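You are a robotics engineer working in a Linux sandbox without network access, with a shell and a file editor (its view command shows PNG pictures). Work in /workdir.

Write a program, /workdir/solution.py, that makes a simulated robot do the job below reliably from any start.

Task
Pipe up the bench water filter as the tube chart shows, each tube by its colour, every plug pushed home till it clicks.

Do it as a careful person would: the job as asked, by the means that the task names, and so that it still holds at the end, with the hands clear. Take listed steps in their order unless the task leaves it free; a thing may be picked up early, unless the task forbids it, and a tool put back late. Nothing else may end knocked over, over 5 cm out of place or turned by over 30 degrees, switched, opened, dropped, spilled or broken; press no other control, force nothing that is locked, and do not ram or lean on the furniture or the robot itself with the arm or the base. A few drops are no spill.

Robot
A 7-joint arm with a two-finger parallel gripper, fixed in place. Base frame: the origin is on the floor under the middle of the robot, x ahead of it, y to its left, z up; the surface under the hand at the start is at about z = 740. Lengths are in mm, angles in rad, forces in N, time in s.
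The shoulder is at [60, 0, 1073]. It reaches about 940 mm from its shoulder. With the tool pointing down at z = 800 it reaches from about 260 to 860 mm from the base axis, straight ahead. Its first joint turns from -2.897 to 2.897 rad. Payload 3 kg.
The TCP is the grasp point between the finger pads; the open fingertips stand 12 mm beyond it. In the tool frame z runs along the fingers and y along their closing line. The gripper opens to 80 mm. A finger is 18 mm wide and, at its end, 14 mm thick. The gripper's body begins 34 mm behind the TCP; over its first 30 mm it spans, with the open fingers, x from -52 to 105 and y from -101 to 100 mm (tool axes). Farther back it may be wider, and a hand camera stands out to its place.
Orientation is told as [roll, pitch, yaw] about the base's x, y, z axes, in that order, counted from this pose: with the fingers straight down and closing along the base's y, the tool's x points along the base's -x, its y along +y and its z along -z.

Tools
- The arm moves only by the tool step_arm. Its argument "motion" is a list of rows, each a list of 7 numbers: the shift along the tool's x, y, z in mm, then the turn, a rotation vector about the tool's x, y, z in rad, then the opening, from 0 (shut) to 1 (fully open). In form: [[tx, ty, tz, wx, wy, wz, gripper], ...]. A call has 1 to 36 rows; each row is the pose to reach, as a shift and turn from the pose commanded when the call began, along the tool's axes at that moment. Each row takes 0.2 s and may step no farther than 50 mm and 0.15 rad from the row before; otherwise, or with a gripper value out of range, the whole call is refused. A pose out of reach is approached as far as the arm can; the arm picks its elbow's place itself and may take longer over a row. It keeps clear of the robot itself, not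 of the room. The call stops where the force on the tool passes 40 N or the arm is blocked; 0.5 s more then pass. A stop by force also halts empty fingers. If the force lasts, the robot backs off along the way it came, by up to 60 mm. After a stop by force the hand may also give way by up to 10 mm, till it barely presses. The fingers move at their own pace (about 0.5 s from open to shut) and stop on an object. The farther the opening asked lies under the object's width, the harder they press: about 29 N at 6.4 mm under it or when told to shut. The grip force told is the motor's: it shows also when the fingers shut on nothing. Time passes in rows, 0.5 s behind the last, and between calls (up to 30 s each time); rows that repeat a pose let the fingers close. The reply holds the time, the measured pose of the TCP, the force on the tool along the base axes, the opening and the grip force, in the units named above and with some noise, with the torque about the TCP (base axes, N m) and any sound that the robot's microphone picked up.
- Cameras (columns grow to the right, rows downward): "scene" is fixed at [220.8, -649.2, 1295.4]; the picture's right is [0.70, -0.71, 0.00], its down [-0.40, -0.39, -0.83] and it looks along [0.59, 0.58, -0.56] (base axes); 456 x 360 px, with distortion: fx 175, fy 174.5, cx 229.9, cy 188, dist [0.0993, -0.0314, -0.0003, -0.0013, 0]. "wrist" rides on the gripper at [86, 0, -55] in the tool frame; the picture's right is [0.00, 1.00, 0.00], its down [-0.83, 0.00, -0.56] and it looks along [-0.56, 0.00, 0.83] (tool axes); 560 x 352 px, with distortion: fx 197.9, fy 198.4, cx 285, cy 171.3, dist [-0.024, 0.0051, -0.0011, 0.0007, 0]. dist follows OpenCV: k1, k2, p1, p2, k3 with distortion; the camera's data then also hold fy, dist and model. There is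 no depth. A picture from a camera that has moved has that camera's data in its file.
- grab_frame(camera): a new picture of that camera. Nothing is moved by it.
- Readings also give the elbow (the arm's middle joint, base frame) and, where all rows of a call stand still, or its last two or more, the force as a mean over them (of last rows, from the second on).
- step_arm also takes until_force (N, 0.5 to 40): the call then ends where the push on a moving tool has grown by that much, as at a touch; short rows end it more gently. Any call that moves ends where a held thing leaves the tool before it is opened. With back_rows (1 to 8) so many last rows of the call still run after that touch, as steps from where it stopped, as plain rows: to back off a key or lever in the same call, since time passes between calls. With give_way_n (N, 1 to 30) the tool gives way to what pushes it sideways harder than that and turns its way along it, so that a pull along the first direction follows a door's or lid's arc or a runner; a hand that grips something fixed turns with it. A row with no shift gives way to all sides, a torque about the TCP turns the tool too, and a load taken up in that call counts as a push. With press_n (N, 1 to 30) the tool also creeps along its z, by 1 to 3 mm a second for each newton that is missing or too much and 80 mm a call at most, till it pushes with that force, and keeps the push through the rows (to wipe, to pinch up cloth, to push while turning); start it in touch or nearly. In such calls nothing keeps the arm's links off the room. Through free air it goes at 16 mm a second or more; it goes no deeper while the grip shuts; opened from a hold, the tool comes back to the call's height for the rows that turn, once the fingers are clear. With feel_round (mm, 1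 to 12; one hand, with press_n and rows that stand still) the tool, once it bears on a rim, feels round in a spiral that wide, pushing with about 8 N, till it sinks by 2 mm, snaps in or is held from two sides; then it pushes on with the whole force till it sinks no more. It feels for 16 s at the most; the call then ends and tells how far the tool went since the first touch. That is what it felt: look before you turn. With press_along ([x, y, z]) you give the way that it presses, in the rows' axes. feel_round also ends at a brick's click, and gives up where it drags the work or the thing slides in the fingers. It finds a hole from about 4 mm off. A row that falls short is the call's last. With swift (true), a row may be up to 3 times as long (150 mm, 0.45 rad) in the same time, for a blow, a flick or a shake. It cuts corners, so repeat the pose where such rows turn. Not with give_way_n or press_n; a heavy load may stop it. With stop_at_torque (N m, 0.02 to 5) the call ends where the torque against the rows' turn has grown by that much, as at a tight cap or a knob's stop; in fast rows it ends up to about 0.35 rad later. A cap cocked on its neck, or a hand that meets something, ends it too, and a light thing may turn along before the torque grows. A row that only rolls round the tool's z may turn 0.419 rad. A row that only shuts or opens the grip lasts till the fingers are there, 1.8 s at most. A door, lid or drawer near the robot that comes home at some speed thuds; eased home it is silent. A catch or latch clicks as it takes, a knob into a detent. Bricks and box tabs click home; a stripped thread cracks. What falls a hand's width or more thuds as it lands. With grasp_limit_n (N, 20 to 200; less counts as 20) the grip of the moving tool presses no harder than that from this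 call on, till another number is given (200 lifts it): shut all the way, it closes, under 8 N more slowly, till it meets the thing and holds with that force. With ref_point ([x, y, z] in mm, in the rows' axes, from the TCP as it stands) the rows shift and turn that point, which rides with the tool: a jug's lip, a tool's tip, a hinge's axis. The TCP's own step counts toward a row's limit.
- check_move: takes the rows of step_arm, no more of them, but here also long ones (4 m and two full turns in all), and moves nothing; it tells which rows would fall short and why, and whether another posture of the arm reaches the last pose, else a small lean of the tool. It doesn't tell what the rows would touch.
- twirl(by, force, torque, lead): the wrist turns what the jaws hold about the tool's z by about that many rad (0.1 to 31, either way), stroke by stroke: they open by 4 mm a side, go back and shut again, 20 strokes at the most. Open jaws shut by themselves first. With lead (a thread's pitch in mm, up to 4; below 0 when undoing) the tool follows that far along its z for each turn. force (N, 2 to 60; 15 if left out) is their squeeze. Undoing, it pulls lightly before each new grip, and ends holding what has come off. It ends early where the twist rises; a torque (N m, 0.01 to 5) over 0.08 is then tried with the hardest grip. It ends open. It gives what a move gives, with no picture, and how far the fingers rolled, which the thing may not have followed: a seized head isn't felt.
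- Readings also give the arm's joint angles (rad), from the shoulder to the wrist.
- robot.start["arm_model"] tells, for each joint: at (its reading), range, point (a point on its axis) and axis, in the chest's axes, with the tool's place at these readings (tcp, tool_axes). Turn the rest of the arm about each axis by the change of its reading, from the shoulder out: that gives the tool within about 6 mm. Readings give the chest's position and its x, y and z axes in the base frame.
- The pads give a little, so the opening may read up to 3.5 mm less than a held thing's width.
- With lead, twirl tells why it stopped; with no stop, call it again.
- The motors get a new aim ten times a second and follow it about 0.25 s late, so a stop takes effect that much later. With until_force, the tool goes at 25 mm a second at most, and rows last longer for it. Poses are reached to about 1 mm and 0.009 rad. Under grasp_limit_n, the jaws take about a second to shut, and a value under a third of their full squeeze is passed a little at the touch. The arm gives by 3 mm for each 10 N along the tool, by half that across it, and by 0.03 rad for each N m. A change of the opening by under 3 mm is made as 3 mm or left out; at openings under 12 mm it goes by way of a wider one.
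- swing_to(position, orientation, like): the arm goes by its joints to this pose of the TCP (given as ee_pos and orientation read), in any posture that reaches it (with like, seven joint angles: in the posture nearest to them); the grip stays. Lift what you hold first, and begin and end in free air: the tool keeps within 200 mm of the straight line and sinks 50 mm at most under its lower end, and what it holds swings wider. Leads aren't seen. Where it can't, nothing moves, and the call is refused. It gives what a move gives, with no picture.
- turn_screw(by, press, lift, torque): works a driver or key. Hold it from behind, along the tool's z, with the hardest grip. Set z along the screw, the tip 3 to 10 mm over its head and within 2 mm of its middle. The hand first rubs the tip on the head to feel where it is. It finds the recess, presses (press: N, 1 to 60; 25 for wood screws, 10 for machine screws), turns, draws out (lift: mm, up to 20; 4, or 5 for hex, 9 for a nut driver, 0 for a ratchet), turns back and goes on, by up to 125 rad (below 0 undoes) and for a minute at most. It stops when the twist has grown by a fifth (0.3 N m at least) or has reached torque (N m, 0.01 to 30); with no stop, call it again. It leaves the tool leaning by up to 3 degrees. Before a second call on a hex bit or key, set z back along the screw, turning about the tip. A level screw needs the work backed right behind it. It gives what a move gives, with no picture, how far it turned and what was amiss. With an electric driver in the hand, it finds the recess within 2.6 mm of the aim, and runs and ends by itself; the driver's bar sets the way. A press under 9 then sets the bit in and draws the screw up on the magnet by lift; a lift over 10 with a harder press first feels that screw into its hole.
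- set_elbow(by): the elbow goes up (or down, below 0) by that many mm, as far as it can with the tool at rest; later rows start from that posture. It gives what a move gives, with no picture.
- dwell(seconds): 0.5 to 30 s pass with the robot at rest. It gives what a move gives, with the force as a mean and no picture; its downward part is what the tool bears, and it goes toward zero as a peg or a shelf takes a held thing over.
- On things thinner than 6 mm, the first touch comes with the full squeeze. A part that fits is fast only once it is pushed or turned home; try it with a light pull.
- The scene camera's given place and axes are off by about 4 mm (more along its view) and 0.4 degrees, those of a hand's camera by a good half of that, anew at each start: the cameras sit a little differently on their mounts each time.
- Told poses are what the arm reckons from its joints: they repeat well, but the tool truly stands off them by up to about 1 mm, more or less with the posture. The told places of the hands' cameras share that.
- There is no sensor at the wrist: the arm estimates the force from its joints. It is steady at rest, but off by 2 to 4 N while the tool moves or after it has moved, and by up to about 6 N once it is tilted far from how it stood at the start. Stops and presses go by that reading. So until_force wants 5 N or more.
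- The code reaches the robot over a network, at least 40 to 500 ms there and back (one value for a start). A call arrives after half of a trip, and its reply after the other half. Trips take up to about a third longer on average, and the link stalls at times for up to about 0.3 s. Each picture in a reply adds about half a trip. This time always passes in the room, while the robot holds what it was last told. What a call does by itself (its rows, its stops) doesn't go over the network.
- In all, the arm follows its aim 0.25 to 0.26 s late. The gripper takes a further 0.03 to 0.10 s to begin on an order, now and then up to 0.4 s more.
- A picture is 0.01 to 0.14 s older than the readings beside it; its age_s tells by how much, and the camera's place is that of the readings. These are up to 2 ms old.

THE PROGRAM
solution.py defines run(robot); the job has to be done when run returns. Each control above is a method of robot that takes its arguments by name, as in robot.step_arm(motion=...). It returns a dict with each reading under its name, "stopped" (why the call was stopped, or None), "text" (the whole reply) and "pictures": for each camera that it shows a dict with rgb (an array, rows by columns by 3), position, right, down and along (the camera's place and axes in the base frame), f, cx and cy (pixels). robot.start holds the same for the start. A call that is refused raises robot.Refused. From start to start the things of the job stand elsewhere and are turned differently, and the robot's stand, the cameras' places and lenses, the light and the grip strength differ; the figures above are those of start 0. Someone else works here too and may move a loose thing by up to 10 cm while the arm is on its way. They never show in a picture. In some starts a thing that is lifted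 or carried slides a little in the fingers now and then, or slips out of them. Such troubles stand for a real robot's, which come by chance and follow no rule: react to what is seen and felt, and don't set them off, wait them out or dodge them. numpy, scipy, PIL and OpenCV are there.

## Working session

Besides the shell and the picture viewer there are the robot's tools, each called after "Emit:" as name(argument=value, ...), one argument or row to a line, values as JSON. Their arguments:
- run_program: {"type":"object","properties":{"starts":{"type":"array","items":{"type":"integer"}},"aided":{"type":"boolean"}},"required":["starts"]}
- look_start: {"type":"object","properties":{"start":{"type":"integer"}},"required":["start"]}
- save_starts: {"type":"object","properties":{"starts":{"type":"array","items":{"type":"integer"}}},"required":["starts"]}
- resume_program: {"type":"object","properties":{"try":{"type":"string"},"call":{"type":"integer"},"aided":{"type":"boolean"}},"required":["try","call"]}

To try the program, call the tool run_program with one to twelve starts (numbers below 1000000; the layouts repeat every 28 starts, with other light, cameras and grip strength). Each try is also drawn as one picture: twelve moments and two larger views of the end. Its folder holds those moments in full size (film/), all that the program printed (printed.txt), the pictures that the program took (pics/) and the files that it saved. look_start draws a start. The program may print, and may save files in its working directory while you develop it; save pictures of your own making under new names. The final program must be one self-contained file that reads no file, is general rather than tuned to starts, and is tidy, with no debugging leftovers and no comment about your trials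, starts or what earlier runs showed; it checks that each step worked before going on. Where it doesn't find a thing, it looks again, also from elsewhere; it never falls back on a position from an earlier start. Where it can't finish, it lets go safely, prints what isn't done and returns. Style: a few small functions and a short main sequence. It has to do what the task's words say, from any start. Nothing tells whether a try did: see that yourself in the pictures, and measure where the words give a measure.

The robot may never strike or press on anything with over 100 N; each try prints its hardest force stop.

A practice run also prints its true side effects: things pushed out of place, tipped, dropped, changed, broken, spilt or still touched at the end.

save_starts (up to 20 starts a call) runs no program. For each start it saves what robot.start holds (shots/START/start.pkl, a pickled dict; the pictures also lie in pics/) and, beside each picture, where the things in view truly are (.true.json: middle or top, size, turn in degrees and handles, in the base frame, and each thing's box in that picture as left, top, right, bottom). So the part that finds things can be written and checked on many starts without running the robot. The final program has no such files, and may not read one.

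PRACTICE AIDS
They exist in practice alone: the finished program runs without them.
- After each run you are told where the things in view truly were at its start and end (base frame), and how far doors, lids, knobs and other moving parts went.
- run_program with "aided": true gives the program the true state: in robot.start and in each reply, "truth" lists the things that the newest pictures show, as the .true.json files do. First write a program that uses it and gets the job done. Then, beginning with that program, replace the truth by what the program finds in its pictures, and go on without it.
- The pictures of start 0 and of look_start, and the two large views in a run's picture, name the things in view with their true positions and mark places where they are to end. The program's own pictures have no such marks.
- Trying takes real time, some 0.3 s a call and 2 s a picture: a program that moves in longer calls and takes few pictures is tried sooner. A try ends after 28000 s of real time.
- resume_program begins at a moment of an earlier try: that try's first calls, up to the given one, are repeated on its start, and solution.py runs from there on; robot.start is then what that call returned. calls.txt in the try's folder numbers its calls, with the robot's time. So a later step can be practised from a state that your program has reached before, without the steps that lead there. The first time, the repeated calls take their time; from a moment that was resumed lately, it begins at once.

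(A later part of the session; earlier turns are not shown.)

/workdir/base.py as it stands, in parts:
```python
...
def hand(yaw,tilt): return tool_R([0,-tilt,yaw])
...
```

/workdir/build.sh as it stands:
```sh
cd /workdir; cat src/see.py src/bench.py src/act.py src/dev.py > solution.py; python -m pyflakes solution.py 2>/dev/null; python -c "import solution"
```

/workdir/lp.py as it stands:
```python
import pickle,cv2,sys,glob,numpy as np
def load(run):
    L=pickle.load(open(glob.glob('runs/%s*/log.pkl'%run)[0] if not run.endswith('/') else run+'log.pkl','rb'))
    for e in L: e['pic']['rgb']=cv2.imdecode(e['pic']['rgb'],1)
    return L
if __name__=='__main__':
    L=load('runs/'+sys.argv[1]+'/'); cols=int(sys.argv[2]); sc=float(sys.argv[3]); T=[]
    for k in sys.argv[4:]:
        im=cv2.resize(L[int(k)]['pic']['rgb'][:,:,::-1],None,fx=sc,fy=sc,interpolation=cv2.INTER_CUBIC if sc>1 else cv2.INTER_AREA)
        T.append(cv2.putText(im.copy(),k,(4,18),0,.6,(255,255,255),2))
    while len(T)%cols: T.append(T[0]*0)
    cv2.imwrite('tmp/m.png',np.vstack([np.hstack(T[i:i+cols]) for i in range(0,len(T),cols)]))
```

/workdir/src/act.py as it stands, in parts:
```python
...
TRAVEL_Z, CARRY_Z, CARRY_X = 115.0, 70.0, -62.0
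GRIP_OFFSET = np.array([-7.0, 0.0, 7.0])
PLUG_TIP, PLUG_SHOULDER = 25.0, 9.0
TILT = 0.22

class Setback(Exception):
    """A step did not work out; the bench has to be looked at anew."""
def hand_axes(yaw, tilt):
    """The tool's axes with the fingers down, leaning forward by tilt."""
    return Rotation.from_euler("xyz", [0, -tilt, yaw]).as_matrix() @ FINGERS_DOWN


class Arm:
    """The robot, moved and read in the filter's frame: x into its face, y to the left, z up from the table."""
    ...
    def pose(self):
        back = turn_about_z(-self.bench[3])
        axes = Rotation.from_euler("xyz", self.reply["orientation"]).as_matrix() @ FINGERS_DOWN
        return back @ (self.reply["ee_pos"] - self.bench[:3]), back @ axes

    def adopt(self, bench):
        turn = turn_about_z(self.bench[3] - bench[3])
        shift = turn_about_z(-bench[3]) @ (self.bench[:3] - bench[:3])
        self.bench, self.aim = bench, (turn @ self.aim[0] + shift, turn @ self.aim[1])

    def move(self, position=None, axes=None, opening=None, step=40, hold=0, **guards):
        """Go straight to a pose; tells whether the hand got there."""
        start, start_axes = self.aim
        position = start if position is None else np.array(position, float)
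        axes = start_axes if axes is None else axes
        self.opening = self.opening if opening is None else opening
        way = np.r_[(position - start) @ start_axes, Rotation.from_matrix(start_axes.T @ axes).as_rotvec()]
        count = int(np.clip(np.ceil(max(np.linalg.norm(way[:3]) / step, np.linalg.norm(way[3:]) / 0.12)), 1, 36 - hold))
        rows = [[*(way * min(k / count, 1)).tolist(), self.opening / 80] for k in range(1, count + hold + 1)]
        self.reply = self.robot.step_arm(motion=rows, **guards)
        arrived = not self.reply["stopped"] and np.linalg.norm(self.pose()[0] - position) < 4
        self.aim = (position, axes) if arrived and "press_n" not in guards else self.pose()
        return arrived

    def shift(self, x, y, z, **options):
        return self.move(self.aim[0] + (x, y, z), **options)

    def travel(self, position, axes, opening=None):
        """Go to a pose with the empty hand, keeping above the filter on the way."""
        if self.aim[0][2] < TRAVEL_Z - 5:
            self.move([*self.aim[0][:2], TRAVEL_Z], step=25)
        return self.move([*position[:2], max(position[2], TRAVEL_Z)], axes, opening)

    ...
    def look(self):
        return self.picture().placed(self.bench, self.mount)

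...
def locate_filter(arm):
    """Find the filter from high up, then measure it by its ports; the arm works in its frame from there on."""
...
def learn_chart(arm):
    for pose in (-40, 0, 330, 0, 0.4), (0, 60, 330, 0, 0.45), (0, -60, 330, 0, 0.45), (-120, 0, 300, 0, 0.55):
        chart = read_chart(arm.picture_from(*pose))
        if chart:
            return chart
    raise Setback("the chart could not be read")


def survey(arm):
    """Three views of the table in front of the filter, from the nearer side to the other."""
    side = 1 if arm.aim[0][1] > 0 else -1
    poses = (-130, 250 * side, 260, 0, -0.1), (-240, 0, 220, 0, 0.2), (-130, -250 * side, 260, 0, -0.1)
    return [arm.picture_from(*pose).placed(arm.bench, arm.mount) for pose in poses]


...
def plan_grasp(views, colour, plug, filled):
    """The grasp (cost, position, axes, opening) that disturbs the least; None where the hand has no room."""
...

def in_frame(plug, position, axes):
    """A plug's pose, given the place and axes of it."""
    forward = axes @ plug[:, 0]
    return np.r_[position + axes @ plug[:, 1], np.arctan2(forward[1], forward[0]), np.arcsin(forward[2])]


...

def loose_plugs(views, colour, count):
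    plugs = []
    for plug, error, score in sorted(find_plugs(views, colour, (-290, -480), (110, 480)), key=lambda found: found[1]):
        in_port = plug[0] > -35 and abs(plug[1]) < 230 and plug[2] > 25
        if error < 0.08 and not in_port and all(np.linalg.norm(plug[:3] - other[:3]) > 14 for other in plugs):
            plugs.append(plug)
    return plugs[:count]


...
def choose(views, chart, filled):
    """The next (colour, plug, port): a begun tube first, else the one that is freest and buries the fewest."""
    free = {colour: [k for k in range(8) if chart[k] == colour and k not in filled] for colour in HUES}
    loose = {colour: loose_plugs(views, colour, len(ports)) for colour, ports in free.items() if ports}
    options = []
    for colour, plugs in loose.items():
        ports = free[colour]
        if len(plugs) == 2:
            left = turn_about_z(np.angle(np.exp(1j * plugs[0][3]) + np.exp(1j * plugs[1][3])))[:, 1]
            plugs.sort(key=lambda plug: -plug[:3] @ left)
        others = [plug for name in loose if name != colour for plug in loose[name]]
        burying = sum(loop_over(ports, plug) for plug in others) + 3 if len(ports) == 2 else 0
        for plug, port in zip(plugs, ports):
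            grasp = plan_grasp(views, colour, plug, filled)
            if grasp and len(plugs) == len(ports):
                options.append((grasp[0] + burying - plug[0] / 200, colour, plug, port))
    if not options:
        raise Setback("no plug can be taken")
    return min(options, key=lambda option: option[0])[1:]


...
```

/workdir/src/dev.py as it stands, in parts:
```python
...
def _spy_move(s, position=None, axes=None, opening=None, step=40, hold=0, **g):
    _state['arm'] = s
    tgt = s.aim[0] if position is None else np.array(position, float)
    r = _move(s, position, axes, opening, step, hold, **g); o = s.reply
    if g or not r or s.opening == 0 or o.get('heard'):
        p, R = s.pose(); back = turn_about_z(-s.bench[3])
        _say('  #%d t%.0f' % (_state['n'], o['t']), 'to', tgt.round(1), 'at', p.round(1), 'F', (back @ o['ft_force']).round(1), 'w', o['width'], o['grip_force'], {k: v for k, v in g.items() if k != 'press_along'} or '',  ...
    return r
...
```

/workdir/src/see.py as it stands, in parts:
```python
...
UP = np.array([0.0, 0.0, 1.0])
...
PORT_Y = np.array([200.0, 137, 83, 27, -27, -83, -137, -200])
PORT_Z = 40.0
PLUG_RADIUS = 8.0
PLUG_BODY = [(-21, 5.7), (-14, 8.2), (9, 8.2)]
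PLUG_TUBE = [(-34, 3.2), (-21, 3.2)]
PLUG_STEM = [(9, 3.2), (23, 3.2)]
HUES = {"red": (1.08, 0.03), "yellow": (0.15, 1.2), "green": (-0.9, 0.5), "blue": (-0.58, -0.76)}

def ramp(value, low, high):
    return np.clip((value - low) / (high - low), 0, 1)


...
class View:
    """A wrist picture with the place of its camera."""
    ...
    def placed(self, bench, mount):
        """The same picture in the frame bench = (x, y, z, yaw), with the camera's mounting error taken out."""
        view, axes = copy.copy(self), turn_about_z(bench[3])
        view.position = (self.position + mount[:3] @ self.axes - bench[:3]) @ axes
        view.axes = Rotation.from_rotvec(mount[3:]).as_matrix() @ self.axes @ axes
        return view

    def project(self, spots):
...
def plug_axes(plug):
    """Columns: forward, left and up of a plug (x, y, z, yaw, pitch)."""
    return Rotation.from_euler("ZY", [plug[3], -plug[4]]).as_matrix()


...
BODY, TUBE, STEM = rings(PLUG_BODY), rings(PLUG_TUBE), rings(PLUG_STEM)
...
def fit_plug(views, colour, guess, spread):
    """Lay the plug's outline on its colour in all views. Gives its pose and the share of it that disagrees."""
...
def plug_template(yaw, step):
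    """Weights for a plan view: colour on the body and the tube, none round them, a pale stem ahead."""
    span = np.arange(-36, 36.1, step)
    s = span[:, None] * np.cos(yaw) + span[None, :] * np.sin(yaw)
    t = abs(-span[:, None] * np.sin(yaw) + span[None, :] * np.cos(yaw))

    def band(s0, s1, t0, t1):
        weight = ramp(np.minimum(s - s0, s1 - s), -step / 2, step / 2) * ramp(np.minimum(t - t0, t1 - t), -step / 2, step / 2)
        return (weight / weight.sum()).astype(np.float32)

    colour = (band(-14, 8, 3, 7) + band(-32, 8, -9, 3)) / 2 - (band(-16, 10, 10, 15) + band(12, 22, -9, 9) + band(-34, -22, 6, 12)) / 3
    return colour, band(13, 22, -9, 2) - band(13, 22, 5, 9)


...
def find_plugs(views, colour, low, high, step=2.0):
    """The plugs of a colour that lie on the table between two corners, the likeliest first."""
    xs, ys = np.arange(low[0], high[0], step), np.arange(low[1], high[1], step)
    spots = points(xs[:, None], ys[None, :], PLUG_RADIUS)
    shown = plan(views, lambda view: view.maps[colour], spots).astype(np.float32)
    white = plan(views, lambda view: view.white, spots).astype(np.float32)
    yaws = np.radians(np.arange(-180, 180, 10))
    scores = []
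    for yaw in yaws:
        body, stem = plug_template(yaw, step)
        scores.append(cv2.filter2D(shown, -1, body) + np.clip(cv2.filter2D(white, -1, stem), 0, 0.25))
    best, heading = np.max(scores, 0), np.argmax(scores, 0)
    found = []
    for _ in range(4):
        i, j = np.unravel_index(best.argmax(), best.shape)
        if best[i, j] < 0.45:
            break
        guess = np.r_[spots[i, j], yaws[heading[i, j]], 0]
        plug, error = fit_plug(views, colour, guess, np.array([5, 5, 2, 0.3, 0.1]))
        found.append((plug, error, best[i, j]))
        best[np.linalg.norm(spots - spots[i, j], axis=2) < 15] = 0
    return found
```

View /workdir/tmp/m.png

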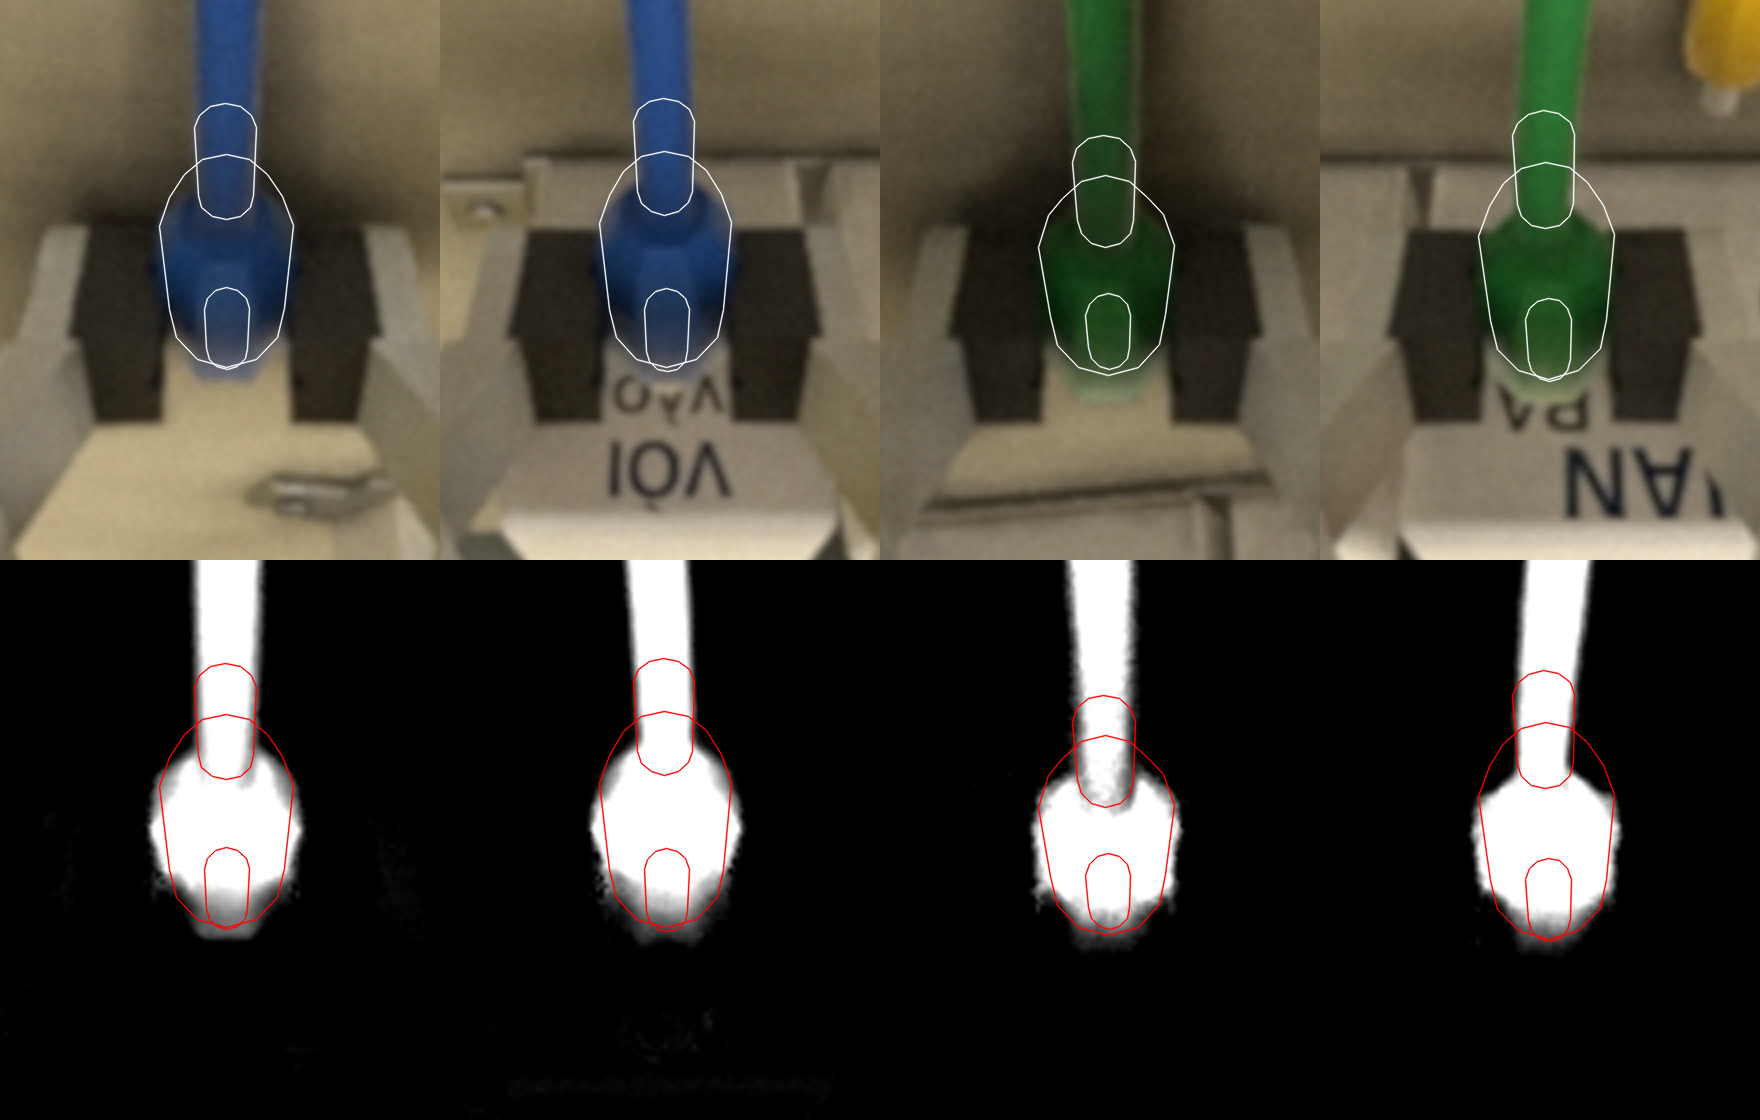

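```bash
cd /workdir; sed -i 's/PLUG_TUBE = .*/PLUG_TUBE = [(-55, 3.2), (-21, 3.2)]/' src/see.py
cat > src/exp1.py <<'E'

def run(robot):
    arm = Arm(robot); arm.adopt(np.array([627.5,-48,740,0.]))
    def other(tag):
        o=robot.grab_frame(camera='scene'); p=arm.pose()[0]
        T=[np.r_[t['centre']-arm.bench[:3],t['yaw']+90,t['tilt']] for t in o['truth'] if t['name']=='blue tube plug']
        T.sort(key=lambda t:np.linalg.norm(t[:3]-p))
        tube=[t for t in o['truth'] if t['name']=='blue tube']
        print(tag,p.round(),'other rel',(T[-1][:2]-T[0][:2]).round(),T[-1][2:],'own',T[0][2:],len(T))
    g=np.array([526.-627.5,-358+48,15])-10*np.array([np.cos(.33),np.sin(.33),0])
    arm.travel(g,hand_axes(.33,TILT),32); arm.move(g+40*UP); arm.move(g,step=5,until_force=6); arm.move(opening=0,hold=3); other('grasp')
    arm.shift(0,0,32,step=10); other('lift47')
    arm.move(axes=hand_axes(0,TILT)); other('yaw0')
    arm.shift(0,-130,0,step=10); other('right130')
    for k in range(3): arm.shift(50,0,0,step=10); other('fwd50')
    for k in range(3): arm.shift(-50,0,0,step=10); other('back50')
    for k in range(2): arm.shift(0,50,0,step=10); other('left50')
    for k in range(2): arm.shift(0,-50,0,step=10); other('right50')
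    arm.shift(0,0,30,step=10); other('up30')
    for k in range(3): arm.shift(50,0,0,step=10); other('fwd50')
    arm.shift(0,0,-30,step=10); other('down30')
    robot.dwell(seconds=20); other('dwell')
    arm.shift(-150,0,0,step=10); other('back')
    arm.move(axes=hand_axes(.7,TILT)); other('yaw.7')
    arm.shift(150,0,0,step=10); other('fwd')
    arm.move(axes=hand_axes(0,TILT)); other('yaw0')
    arm.shift(0,0,80,step=10); other('up80')
    arm.shift(0,0,-80,step=10); other('down80')
E
cat src/see.py src/bench.py src/act.py src/exp1.py > solution.py
```

```text
(no output)
```

Emit:
run_program(
  starts=[0],
  aided=true,
)

```text
start 0: the program ran to its end; ended at 73 s after 55 calls; force stops 0; side effects: filter blue tube b is still touched; picture: runs/011_start0/film.png
truly, at the start (base frame, mm): red tube middle [405.0, 173.0, 746.0]; red tube plug middle [486.0, 243.0, 748.0], turned -80.0 degrees; red tube plug middle [508.0, 144.0, 749.0], turned -75.0 degrees; yellow tube middle [485.0, 123.0, 744.0]; yellow tube plug middle [579.0, 179.0, 748.0], turned -89.0 degrees; yellow tube plug middle [580.0, 69.0, 748.0], turned -89.0 degrees; green tube middle [415.0, -6.0, 744.0]; green tube plug middle [523.0, 16.0, 748.0], turned -109.0 degrees; green tube plug middle [487.0, -89.0, 748.0], turned -109.0 degrees; blue tube middle [419.0, -336.0, 744.0]; blue tube plug middle [491.0, -253.0, 748.0], turned -71.0 degrees; blue tube plug middle [526.0, -358.0, 748.0], turned -71.0 degrees
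truly, at the end (base frame, mm): red tube middle [405.0, 173.0, 746.0]; yellow tube middle [485.0, 123.0, 744.0]; yellow tube plug middle [580.0, 69.0, 748.0], turned -89.0 degrees; green tube middle [415.0, -6.0, 744.0]; green tube plug middle [523.0, 16.0, 748.0], turned -109.0 degrees; green tube plug middle [487.0, -89.0, 748.0], turned -109.0 degrees; blue tube middle [554.0, -450.0, 756.0]; blue tube plug middle [592.0, -332.0, 748.0], turned -46.0 degrees; blue tube plug middle [677.0, -493.0, 779.0], turned -90.0 degrees
grasp [-111. -314.   15.] other rel [-36. 106.] [ 8. 19. 90.] own [ 8. 18. 90.] 2
lift47 [-112. -314.   47.] other rel [-35. 107.] [ 9. 19. 90.] own [40. 18. 90.] 2
yaw0 [-111. -314.   48.] other rel [-36. 112.] [ 9. 12. 90.] own [40.  0. 90.] 2
right130 [-111. -444.   47.] other rel [-28. 160.] [ 8. 25. 90.] own [40.  0. 90.] 2
fwd50 [ -60. -444.   47.] other rel [-76. 161.] [ 9. 37. 90.] own [40.  0. 90.] 2
fwd50 [ -11. -444.   47.] other rel [-115.  168.] [ 8. 53. 90.] own [40.  0. 90.] 2
fwd50 [  39. -443.   46.] other rel [-151.  173.] [ 8. 68. 90.] own [39.  0. 90.] 2
back50 [ -10. -443.   47.] other rel [-80. 165.] [ 8. 44. 90.] own [40.  0. 90.] 2
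back50 [ -61. -444.   47.] other rel [-22. 154.] [ 8. 23. 90.] own [40.  0. 90.] 2
back50 [-110. -443.   47.] other rel [ 15. 125.] [ 8.  4. 90.] own [40.  0. 90.] 2
left50 [-111. -393.   47.] other rel [10. 72.] [  9. -15.  90.] own [40.  0. 90.] 2
left50 [-111. -344.   47.] other rel [12. 35.] [  9. -34.  90.] own [40.  0. 90.] 2
right50 [-111. -394.   47.] other rel [ 19. 104.] [ 8. -6. 90.] own [40.  0. 90.] 2
right50 [-111. -444.   47.] other rel [  6. 140.] [ 8. 11. 90.] own [40.  0. 90.] 2
up30 [-111. -443.   77.] other rel [  0. 136.] [ 9. 14. 90.] own [70.  0. 90.] 2
fwd50 [ -61. -442.   76.] other rel [-46. 139.] [ 9. 26. 90.] own [70.  0. 90.] 2
fwd50 [ -11. -443.   77.] other rel [-83. 155.] [ 9. 43. 90.] own [70.  0. 90.] 2
fwd50 [  39. -443.   77.] other rel [-120.  166.] [ 9. 59. 90.] own [70.  0. 90.] 2
down30 [  39. -444.   48.] other rel [-111.  165.] [ 8. 53. 90.] own [40.  0. 90.] 2
dwell [  39. -444.   48.] other rel [-111.  165.] [ 8. 53. 90.] own [40.  0. 90.] 2
back [-112. -443.   47.] other rel [ 25. 107.] [ 8. -4. 90.] own [40.  0. 90.] 2
yaw.7 [-111. -444.   47.] other rel [-22.  78.] [ 8. 21. 90.] own [40. 39. 90.] 2
fwd [  39. -444.   47.] other rel [-168.   92.] [ 8. 81. 90.] own [40. 40. 90.] 2
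yaw0 [  39. -443.   47.] other rel [-112.  164.] [ 8. 52. 90.] own [40.  0. 90.] 2
up80 [  39. -443.  127.] other rel [-100.  164.] [ 9. 65. 84.] own [120.   0.  90.] 2
down80 [  39. -444.   46.] other rel [-85. 161.] [ 8. 44. 90.] own [39.  0. 90.] 2
```

```bash
cd /workdir; cat > t12.py <<'E'
exec(open('src/see.py').read()+open('src/bench.py').read()+open('src/act.py').read())
from lp import load
import re
np.set_printoptions(suppress=True,precision=2,linewidth=200)
L=load('runs/010_start0/'); txt=open('runs/010_start0/log.txt').read().split('\n')
def draw(im,v,p,k,col=(255,255,255)):
    for part in (BODY,TUBE,STEM):
        uv=(v.project(p[:3]+part@plug_axes(p).T)+.5)*k-.5
        cv2.polylines(im,[cv2.convexHull(np.round(uv).astype(np.int32))],True,col,1,cv2.LINE_AA)
T=[]
for j,l in enumerate(txt):
    if l.startswith('choose'): col=l.split('(')[1].split(',')[0]
    if ' pic ' in l and txt[j+1].startswith('fit_plug') and txt[j+2].startswith('fit_plug'):
        e=L[int(l.split()[-1])]; v=View(e['pic']).placed(e['bench'],e['mount']); v.last_row=320
        g=np.array([float(x) for x in re.findall(r'-?\d+\.\d*',txt[j+1])[:5]])
        t=min([t for t in e['truth'] if t['name']==col+' tube plug'],key=lambda t:np.linalg.norm(t['centre']-e['bench'][:3]-g[:3]))
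        out=[]
        for sens in (0,1):
            if sens: v.maps=dict(v.maps); v.maps[col]=ramp(v.maps[col],0.03,0.33)
            p=g
            for _ in range(2): p,err=fit_plug([v],col,p,np.array([0.3,0.3,4,0.05,0.15])+[0,1,0,0,0])
            out.append((p,round(err,3)))
        print(col,*out[0],*out[1],t['centre']-e['bench'][:3],t['tilt'])
        k=3;im=cv2.resize(v.rgb[:,:,::-1],None,fx=k,fy=k,interpolation=cv2.INTER_CUBIC); draw(im,v,p,k); T.append(im[190*k:300*k,243*k:323*k])
cv2.imwrite('tmp/m.png',np.vstack([np.hstack(T[:7]),np.hstack(T[7:14])]))
E
python t12.py
```

```text
blue [-102.72 -310.71    7.07    0.33   -0.11] 0.073 [-103.54 -310.91    8.74    0.33   -0.  ] 0.081 [-100.87 -310.96    8.12] 90
blue [ -55.08 -201.32   61.3     0.01   -0.08] 0.059 [ -55.82 -201.37   62.93    0.01    0.02] 0.059 [ -53.87 -201.96   63.12] 94
blue [-54.34 -71.7    7.92   0.33  -0.1 ] 0.072 [-55.12 -71.85   9.53   0.33   0.  ] 0.068 [-52.87 -71.96   9.12] 90
blue [ -55.05 -136.52   62.39   -0.01   -0.11] 0.07 [ -55.69 -136.1    63.72    0.     -0.03] 0.073 [ -53.87 -136.96   64.12] 91
green [-108.71   66.12    5.5    -0.31   -0.16] 0.086 [-109.26   66.21    6.39   -0.32   -0.09] 0.076 [-104.87   64.04    8.12] 90
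green [-107.52   65.79    6.15   -0.31   -0.15] 0.066 [-108.14   65.98    7.15   -0.31   -0.09] 0.069 [-104.87   64.04    8.12] 90
green [-54.06  82.65  61.23   0.01  -0.15] 0.07 [-54.57  82.68  62.21   0.01  -0.09] 0.069 [-51.87  82.04  63.12] 91
green [-104.02   83.62    6.52   -0.01   -0.16] 0.055 [-104.66   83.74    7.55   -0.     -0.11] 0.056 [-100.87   83.04    8.12] 90
green [-94.69  77.14   6.78  -0.08  -0.18] 0.063 [-95.31  77.17   8.04  -0.09  -0.09] 0.06 [-91.87  76.04   8.12] 90
green [-54.57  82.46  59.3    0.01   0.14] 0.047 [-55.18  82.47  60.65   0.01   0.27] 0.04 [-52.87  82.04  61.12] 112
green [-107.21   82.22    5.74    0.01   -0.13] 0.068 [-107.95   82.06    6.74    0.     -0.08] 0.084 [-105.87   82.04    8.12] 90
green [-54.4   82.77  61.13  -0.01  -0.16] 0.077 [-54.94  82.9   61.91  -0.    -0.1 ] 0.087 [-53.87  82.04  63.12] 91
green [-103.78   83.08    6.11    0.01   -0.15] 0.064 [-104.52   82.97    7.24    0.01   -0.09] 0.072 [-101.87   83.04    8.12] 90
green [-54.21  82.28  61.15  -0.01  -0.17] 0.076 [-54.72  82.36  62.08  -0.01  -0.11] 0.07 [-52.87  82.04  63.12] 91
green [-101.47   82.24    6.11    0.     -0.14] 0.066 [-102.2    82.1     7.17    0.     -0.09] 0.071 [-99.87  82.04   8.12] 90
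green [-54.38  82.79  61.15  -0.    -0.17] 0.074 [-54.86  82.86  61.99  -0.    -0.1 ] 0.075 [-52.87  82.04  63.12] 91
green [-101.72   82.97    6.09    0.01   -0.15] 0.065 [-102.48   82.8     7.16    0.01   -0.09] 0.07 [-99.87  82.04   8.12] 90
green [-54.27  82.79  61.71  -0.    -0.17] 0.072 [-54.78  82.82  62.55  -0.    -0.1 ] 0.071 [-52.87  82.04  64.12] 92
green [-104.35  -44.11    5.86   -0.14   -0.15] 0.06 [-105.16  -44.08    6.86   -0.14   -0.09] 0.079 [-102.87  -43.96    8.12] 90
green [-54.23 -83.99  60.71   0.02  -0.16] 0.071 [-54.9  -83.97  61.68   0.02  -0.11] 0.07 [-52.87 -83.96  63.12] 91
green [-101.43  -82.22   12.07    0.04   -0.16] 0.057 [-101.78  -82.49   12.78    0.02   -0.04] 0.094 [-100.87  -82.96   15.12] 92
green [-55.03 -82.93  63.46   0.02  -0.13] 0.076 [-55.61 -83.22  64.33   0.01  -0.08] 0.097 [-54.87 -83.96  66.12] 92
green [-100.1    42.64    5.75    0.14   -0.15] 0.065 [-100.84   42.59    6.88    0.14   -0.08] 0.08 [-98.87  42.04   8.12] 90
green [-54.33  83.21  61.08   0.03  -0.13] 0.067 [-54.95  83.26  62.15   0.03  -0.06] 0.072 [-53.87  82.04  63.12] 93
```

View /workdir/tmp/m.png

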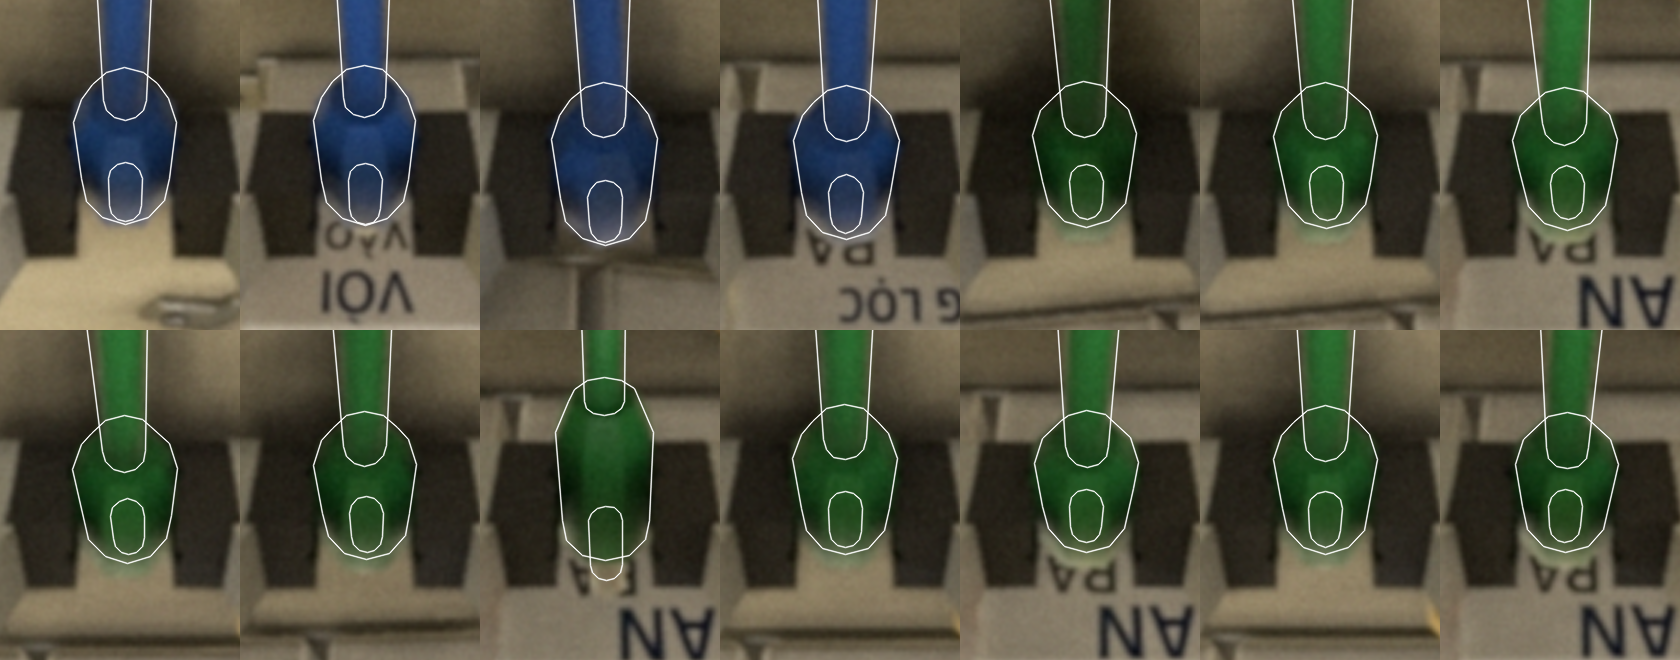

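```bash
cd /workdir; python - <<'E'
s=open('src/see.py').read()
s=s.replace('''PLUG_BODY = [(-21, 5.7), (-14, 8.2), (9, 8.2)]
PLUG_TUBE = [(-55, 3.2), (-21, 3.2)]
PLUG_STEM = [(9, 3.2), (23, 3.2)]
''','''PLUG_BODY = [(-7, 5.7), (0, 8.2), (23, 8.2)]
PLUG_TUBE = [(-41, 3.2), (-7, 3.2)]
PLUG_STEM = [(23, 3.2), (39, 3.2)]
PLUG_SHOULDER, PLUG_TIP = 23.0, 39.0
''')
s=s.replace('''    colour = (band(-14, 8, 3, 7) + band(-32, 8, -9, 3)) / 2 - (band(-16, 10, 10, 15) + band(12, 22, -9, 9) + band(-34, -22, 6, 12)) / 3
    return colour, band(13, 22, -9, 2) - band(13, 22, 5, 9)''','''    colour = (band(0, 22, 3, 7) + band(-18, 22, -9, 3)) / 2 - (band(-2, 24, 10, 15) + band(26, 36, -9, 9) + band(-20, -8, 6, 12)) / 3
    return colour, band(27, 36, -9, 2) - band(27, 36, 5, 9)''').replace("span = np.arange(-36, 36.1, step)","span = np.arange(-40, 40.1, step)")
s=s.replace("best[np.linalg.norm(spots - spots[i, j], axis=2) < 15] = 0","best[np.linalg.norm(spots - spots[i, j], axis=2) < 12] = 0").replace("for _ in range(4):\n        i, j","for _ in range(5):\n        i, j")
open('src/see.py','w').write(s)
s=open('src/act.py').read()
s=s.replace('''GRIP_OFFSET = np.array([-7.0, 0.0, 7.0])
PLUG_TIP, PLUG_SHOULDER = 25.0, 9.0
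''','''RUN_UP_X = -135.0
GRIP_OFFSET = np.array([7.0, 0.0, 7.0])
''')
s=s.replace('''        return self.move([*position[:2], max(position[2], TRAVEL_Z)], axes, opening)''','''        return self.move([*position[:2], max(position[2], TRAVEL_Z)], axes, opening, hold=1)''')
s=s.replace('''        arrived = not self.reply["stopped"] and np.linalg.norm(self.pose()[0] - position) < 4
        self.aim = (position, axes) if arrived and "press_n" not in guards else self.pose()
        return arrived''','''        miss = np.inf if self.reply["stopped"] else np.linalg.norm(self.pose()[0] - position)
        self.aim = (position, axes) if miss < 1.6 and "press_n" not in guards else self.pose()
        return miss < 5''')
a=s.index('def in_frame'); b=s.index('def loose_plugs')
s=s[:a]+'''def held_plug(arm, offset):
    """The pose of a plug that sits at offset (its place in the tool's axes, its pitch against the tool)."""
    position, axes = arm.pose()
    return np.r_[position + axes @ offset[:3], np.arctan2(-axes[0, 1], axes[1, 1]), offset[3] + np.arcsin(-axes[2, 0])]


def offset_in_hand(arm, plug):
    position, axes = arm.pose()
    return np.r_[(plug[:3] - position) @ axes, plug[4] - np.arcsin(-axes[2, 0])]


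def seen_in_hand(arm, colour, offset):
    """Measure how the plug sits in the fingers."""
    if not 12 < arm.reply["width"] < 19:
        raise Setback("the plug is not in the fingers")
    view, plug = arm.look(), held_plug(arm, offset)
    view.last_row, view.maps[colour] = 320, ramp(view.maps[colour], 0.03, 0.33)
    for _ in range(2):
        plug, error = fit_plug([view], colour, plug, np.array([0.2, 0.2, 4, 0.05, 0.15]))
    if error > 0.2:
        raise Setback("the plug sits askew in the fingers")
    return offset_in_hand(arm, plug)


def pick(arm, views, colour, plug, filled):
    """Take the plug by its body and tell how it sits in the hand."""
    _, position, axes, opening = plan_grasp(views, colour, plug, filled)
    if not (arm.travel(position, axes, opening) and arm.move(position + 50 * UP, step=20, hold=1)):
        raise Setback("the plug is out of reach")
    view = arm.look()
    closer, error = fit_plug([view], colour, plug, np.array([5, 5, 0.2, 0.2, 0.02]))
    if error > 0.12 or np.linalg.norm(closer[:3] - plug[:3]) > 8:
        raise Setback("the plug has moved")
    grasp = plan_grasp(views + [view], colour, closer, filled)
    if grasp is None:
        raise Setback("there is no room for the hand")
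    _, position, axes, opening = grasp
    arm.move(position + 35 * UP, axes, opening, step=15)
    arm.move(position, step=5, until_force=6)
    if arm.pose()[0][2] > position[2] + 6:
        raise Setback("something lies under the fingers")
    arm.move(opening=0, hold=3)
    offset = offset_in_hand(arm, closer)
    offset[1] = 0
    return offset


def carry(arm, port, run_up):
    """Lift the plug over the other tubes to its port. A run-up leaves the tube's free end well off the filter."""
    (x, y, _), level = arm.aim[0], hand_axes(0, TILT)
    back = min(x, RUN_UP_X if run_up else CARRY_X)
    route = [(x, y, None), (back, y, None)] if x > CARRY_X else [(x, y, None)]
    route += [(back, PORT_Y[port], level)] if run_up else []
    for x, y, axes in route + [(CARRY_X, PORT_Y[port], level)]:
        if not arm.move((x, y, CARRY_Z), axes, step=20):
            raise Setback("the plug slipped out or its tube is caught")


def push_home(arm, offset, port):
    """Line the held plug up with the port, feel it in and push till it clicks."""
    tilt = np.clip(-offset[3], 0.15, 0.5)
    axes, pitch = hand_axes(0, tilt), offset[3] + tilt
    tip = axes @ offset[:3] + PLUG_TIP * np.array([np.cos(pitch), 0, np.sin(pitch)])
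    if abs(pitch) > 0.12 or not -15 < tip[2] < 2:
        raise Setback("the plug has slid in the fingers")
    mouth = np.array([0, PORT_Y[port], PORT_Z]) - tip
    for aside in (0, 0, 0), (0, 0, 3), (0, 0, -3):
        arm.move(mouth + aside - (12, 0, 0), axes, step=10)
        arm.shift(22, 0, 0, step=2, until_force=6)
        arm.move(hold=3, press_n=25, feel_round=5, press_along=axes[0].tolist())
        if "snap" in str(arm.reply.get("heard")):
            return
        arm.move([mouth[0] - 12, *arm.aim[0][1:]], step=5)
    raise Setback("the plug did not click")


def let_go(arm):
    arm.move(opening=30, hold=2)
    arm.move([*arm.aim[0][:2], TRAVEL_Z], step=20)


def put_down(arm, rest):
    """Lay the plug in the fingers on the table at rest (x, y, yaw)."""
    if arm.opening == 0 and arm.reply["width"] > 3 and arm.aim[0][2] > 30:
        arm.move([min(arm.aim[0][0], CARRY_X), arm.aim[0][1], CARRY_Z], step=15)
        arm.move([*rest[:2], CARRY_Z], hand_axes(rest[2], TILT), step=15)
        arm.move([*rest[:2], 17], step=5, until_force=6)
    let_go(arm)


'''+s[b:]
s=s.replace("in_port = plug[0] > -35 and","in_port = plug[0] > -45 and")
s=s.replace('''options.append((grasp[0] + burying - plug[0] / 200, colour, plug, port))''','''pushed = len(ports) == 2 and (PORT_Y[port] - plug[1]) * (PORT_Y[port] - PORT_Y[ports].mean()) < 0
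                options.append((grasp[0] + burying + 0.3 * pushed, colour, plug, port))''')
a=s.index('def run(robot)')
s=s[:a]+'''def run(robot):
    arm, filled = Arm(robot), set()
    locate_filter(arm)
    chart = learn_chart(arm)
    for _ in range(12):
        try:
            views = survey(arm)
            colour, plug, port = choose(views, chart, filled)
            first = colour not in [chart[k] for k in filled]
            rest = (RUN_UP_X, PORT_Y[port], 0) if first else plug[[0, 1, 3]]
            known = pick(arm, views, colour, plug, filled)
            before = seen_in_hand(arm, colour, known)
            carry(arm, port, first)
            offset = seen_in_hand(arm, colour, before)
            offset[3] += known[3] - before[3]
            push_home(arm, offset, port)
            filled.add(port)
            let_go(arm)
        except Setback as setback:
            print(setback)
            if "no plug" in str(setback):
                break
            put_down(arm, rest)
        if len(filled) == 8:
            break
    survey(arm)
    print(len(filled), "plugs are home")
'''
open('src/act.py','w').write(s)
s=open('src/dev.py').read()
s=s.replace("'' if r else 'NOT')","'' if r or g else 'NOT '+o['text'][-200:].replace('\\n',' '))")
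open('src/dev.py','w').write(s)
E
sh build.sh
```

```text
(no output)
```

Emit:
run_program(
  starts=[0,1,2,3],
  aided=true,
)

```text
start 0: the program ran to its end; ended at 818 s after 372 calls; force stops 0; side effects: none; picture: runs/012_start0/film.png
truly, at the start (base frame, mm): red tube middle [405.0, 173.0, 746.0]; red tube plug middle [486.0, 243.0, 748.0], turned -80.0 degrees; red tube plug middle [508.0, 144.0, 749.0], turned -75.0 degrees; yellow tube middle [485.0, 123.0, 744.0]; yellow tube plug middle [579.0, 179.0, 748.0], turned -89.0 degrees; yellow tube plug middle [580.0, 69.0, 748.0], turned -89.0 degrees; green tube middle [415.0, -6.0, 744.0]; green tube plug middle [523.0, 16.0, 748.0], turned -109.0 degrees; green tube plug middle [487.0, -89.0, 748.0], turned -109.0 degrees; blue tube middle [419.0, -336.0, 744.0]; blue tube plug middle [491.0, -253.0, 748.0], turned -71.0 degrees; blue tube plug middle [526.0, -358.0, 748.0], turned -71.0 degrees
truly, at the end (base frame, mm): red tube middle [396.0, 73.0, 744.0]; red tube plug middle [506.0, 145.0, 748.0], turned -83.0 degrees; red tube plug middle [456.0, -43.0, 748.0], turned -126.0 degrees; yellow tube middle [484.0, -43.0, 756.0]; yellow tube plug middle [485.0, 85.0, 748.0], turned -31.0 degrees; yellow tube plug middle [621.0, -77.0, 780.0], turned -91.0 degrees; green tube middle [532.0, -50.0, 764.0]; green tube plug middle [621.0, 33.0, 780.0], turned -89.0 degrees; green tube plug middle [621.0, -133.0, 780.0], turned -91.0 degrees; blue tube middle [526.0, -218.0, 769.0]; blue tube plug middle [621.0, -187.0, 780.0], turned -90.0 degrees; blue tube plug middle [621.0, -250.0, 780.0], turned -90.0 degrees
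the plug did not click
the plug did not click
the plug did not click
the plug did not click
the plug did not click
the plug did not click
the plug did not click
5 plugs are home

start 1: the program crashed; ended at 32 s after 18 calls; force stops 0; side effects: none; picture: runs/012_start1/film.png
truly, at the start (base frame, mm): red tube middle [342.0, 339.0, 744.0]; red tube plug middle [321.0, 446.0, 748.0], turned -19.0 degrees; red tube plug middle [425.0, 409.0, 748.0], turned -19.0 degrees; yellow tube middle [503.0, 296.0, 744.0]; yellow tube plug middle [511.0, 408.0, 748.0], turned -36.0 degrees; yellow tube plug middle [615.0, 328.0, 748.0], turned -46.0 degrees; green tube middle [510.0, 265.0, 746.0]; green tube plug middle [584.0, 333.0, 748.0], turned -76.0 degrees; green tube plug middle [605.0, 279.0, 748.0], turned -50.0 degrees; blue tube middle [647.0, 160.0, 744.0]; blue tube plug middle [724.0, 237.0, 748.0], turned -75.0 degrees; blue tube plug middle [752.0, 131.0, 748.0], turned -75.0 degrees
truly, at the end (base frame, mm): red tube middle [342.0, 339.0, 744.0]; red tube plug middle [321.0, 446.0, 748.0], turned -19.0 degrees; red tube plug middle [425.0, 409.0, 748.0], turned -19.0 degrees; yellow tube middle [503.0, 296.0, 744.0]; yellow tube plug middle [511.0, 408.0, 748.0], turned -36.0 degrees; yellow tube plug middle [615.0, 328.0, 748.0], turned -46.0 degrees; green tube middle [510.0, 265.0, 746.0]; green tube plug middle [584.0, 333.0, 748.0], turned -76.0 degrees; green tube plug middle [605.0, 279.0, 748.0], turned -50.0 degrees; blue tube middle [647.0, 160.0, 744.0]; blue tube plug middle [724.0, 237.0, 748.0], turned -75.0 degrees; blue tube plug middle [752.0, 131.0, 748.0], turned -75.0 degrees
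Traceback (most recent call last):
  File "solution.py", line 629, in run
    try: _run(_Spy(robot))
         ~~~~^^^^^^^^^^^^^
  File "solution.py", line 549, in run
    locate_filter(arm)
    ~~~~~~~~~~~~~^^^^^
  File "solution.py", line 351, in locate_filter
    raise Setback("the filter was not found")
<run_path>.Setback: the filter was not found

start 2: the program ran to its end; ended at 510 s after 268 calls; force stops 0; side effects: none; picture: runs/012_start2/film.png
truly, at the start (base frame, mm): red tube middle [295.0, 273.0, 746.0]; red tube plug middle [316.0, 378.0, 748.0], turned -41.0 degrees; red tube plug middle [392.0, 314.0, 749.0], turned -36.0 degrees; yellow tube middle [367.0, 303.0, 744.0]; yellow tube plug middle [424.0, 396.0, 748.0], turned -61.0 degrees; yellow tube plug middle [477.0, 300.0, 748.0], turned -61.0 degrees; green tube middle [492.0, 120.0, 744.0]; green tube plug middle [495.0, 230.0, 748.0], turned -32.0 degrees; green tube plug middle [589.0, 173.0, 748.0], turned -31.0 degrees; blue tube middle [623.0, 27.0, 744.0]; blue tube plug middle [648.0, 133.0, 748.0], turned -43.0 degrees; blue tube plug middle [728.0, 58.0, 748.0], turned -43.0 degrees
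truly, at the end (base frame, mm): red tube middle [354.0, 266.0, 747.0]; red tube plug middle [322.0, 377.0, 748.0], turned -15.0 degrees; red tube plug middle [451.0, 329.0, 749.0], turned -26.0 degrees; yellow tube middle [444.0, 310.0, 761.0]; yellow tube plug middle [448.0, 430.0, 780.0], turned -44.0 degrees; yellow tube plug middle [564.0, 314.0, 780.0], turned -45.0 degrees; green tube middle [482.0, 270.0, 770.0]; green tube plug middle [487.0, 392.0, 780.0], turned -44.0 degrees; green tube plug middle [604.0, 274.0, 780.0], turned -45.0 degrees; blue tube middle [597.0, 147.0, 769.0]; blue tube plug middle [642.0, 236.0, 780.0], turned -45.0 degrees; blue tube plug middle [687.0, 191.0, 780.0], turned -45.0 degrees
the plug did not click
the plug did not click
the plug did not click
no plug can be taken
6 plugs are home

start 3: the program crashed; ended at 38 s after 20 calls; force stops 0; side effects: none; picture: runs/012_start3/film.png
truly, at the start (base frame, mm): red tube middle [305.0, 414.0, 745.0]; red tube plug middle [359.0, 513.0, 748.0], turned -58.0 degrees; red tube plug middle [416.0, 405.0, 749.0], turned -65.0 degrees; yellow tube middle [427.0, 378.0, 744.0]; yellow tube plug middle [420.0, 487.0, 748.0], turned -27.0 degrees; yellow tube plug middle [519.0, 438.0, 748.0], turned -27.0 degrees; green tube middle [541.0, 253.0, 744.0]; green tube plug middle [554.0, 362.0, 748.0], turned -37.0 degrees; green tube plug middle [642.0, 296.0, 748.0], turned -37.0 degrees; blue tube middle [613.0, 135.0, 744.0]; blue tube plug middle [662.0, 233.0, 748.0], turned -56.0 degrees; blue tube plug middle [723.0, 141.0, 748.0], turned -56.0 degrees
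truly, at the end (base frame, mm): red tube middle [305.0, 414.0, 745.0]; red tube plug middle [359.0, 513.0, 748.0], turned -58.0 degrees; red tube plug middle [416.0, 405.0, 749.0], turned -65.0 degrees; yellow tube middle [427.0, 378.0, 744.0]; yellow tube plug middle [420.0, 487.0, 748.0], turned -27.0 degrees; yellow tube plug middle [519.0, 438.0, 748.0], turned -27.0 degrees; green tube middle [541.0, 253.0, 744.0]; green tube plug middle [554.0, 362.0, 748.0], turned -37.0 degrees; green tube plug middle [642.0, 296.0, 748.0], turned -37.0 degrees; blue tube middle [613.0, 135.0, 744.0]; blue tube plug middle [662.0, 233.0, 748.0], turned -56.0 degrees; blue tube plug middle [723.0, 141.0, 748.0], turned -56.0 degrees
Traceback (most recent call last):
  File "solution.py", line 629, in run
    try: _run(_Spy(robot))
         ~~~~^^^^^^^^^^^^^
  File "solution.py", line 549, in run
    locate_filter(arm)
    ~~~~~~~~~~~~~^^^^^
  File "solution.py", line 351, in locate_filter
    raise Setback("the filter was not found")
<run_path>.Setback: the filter was not found
```

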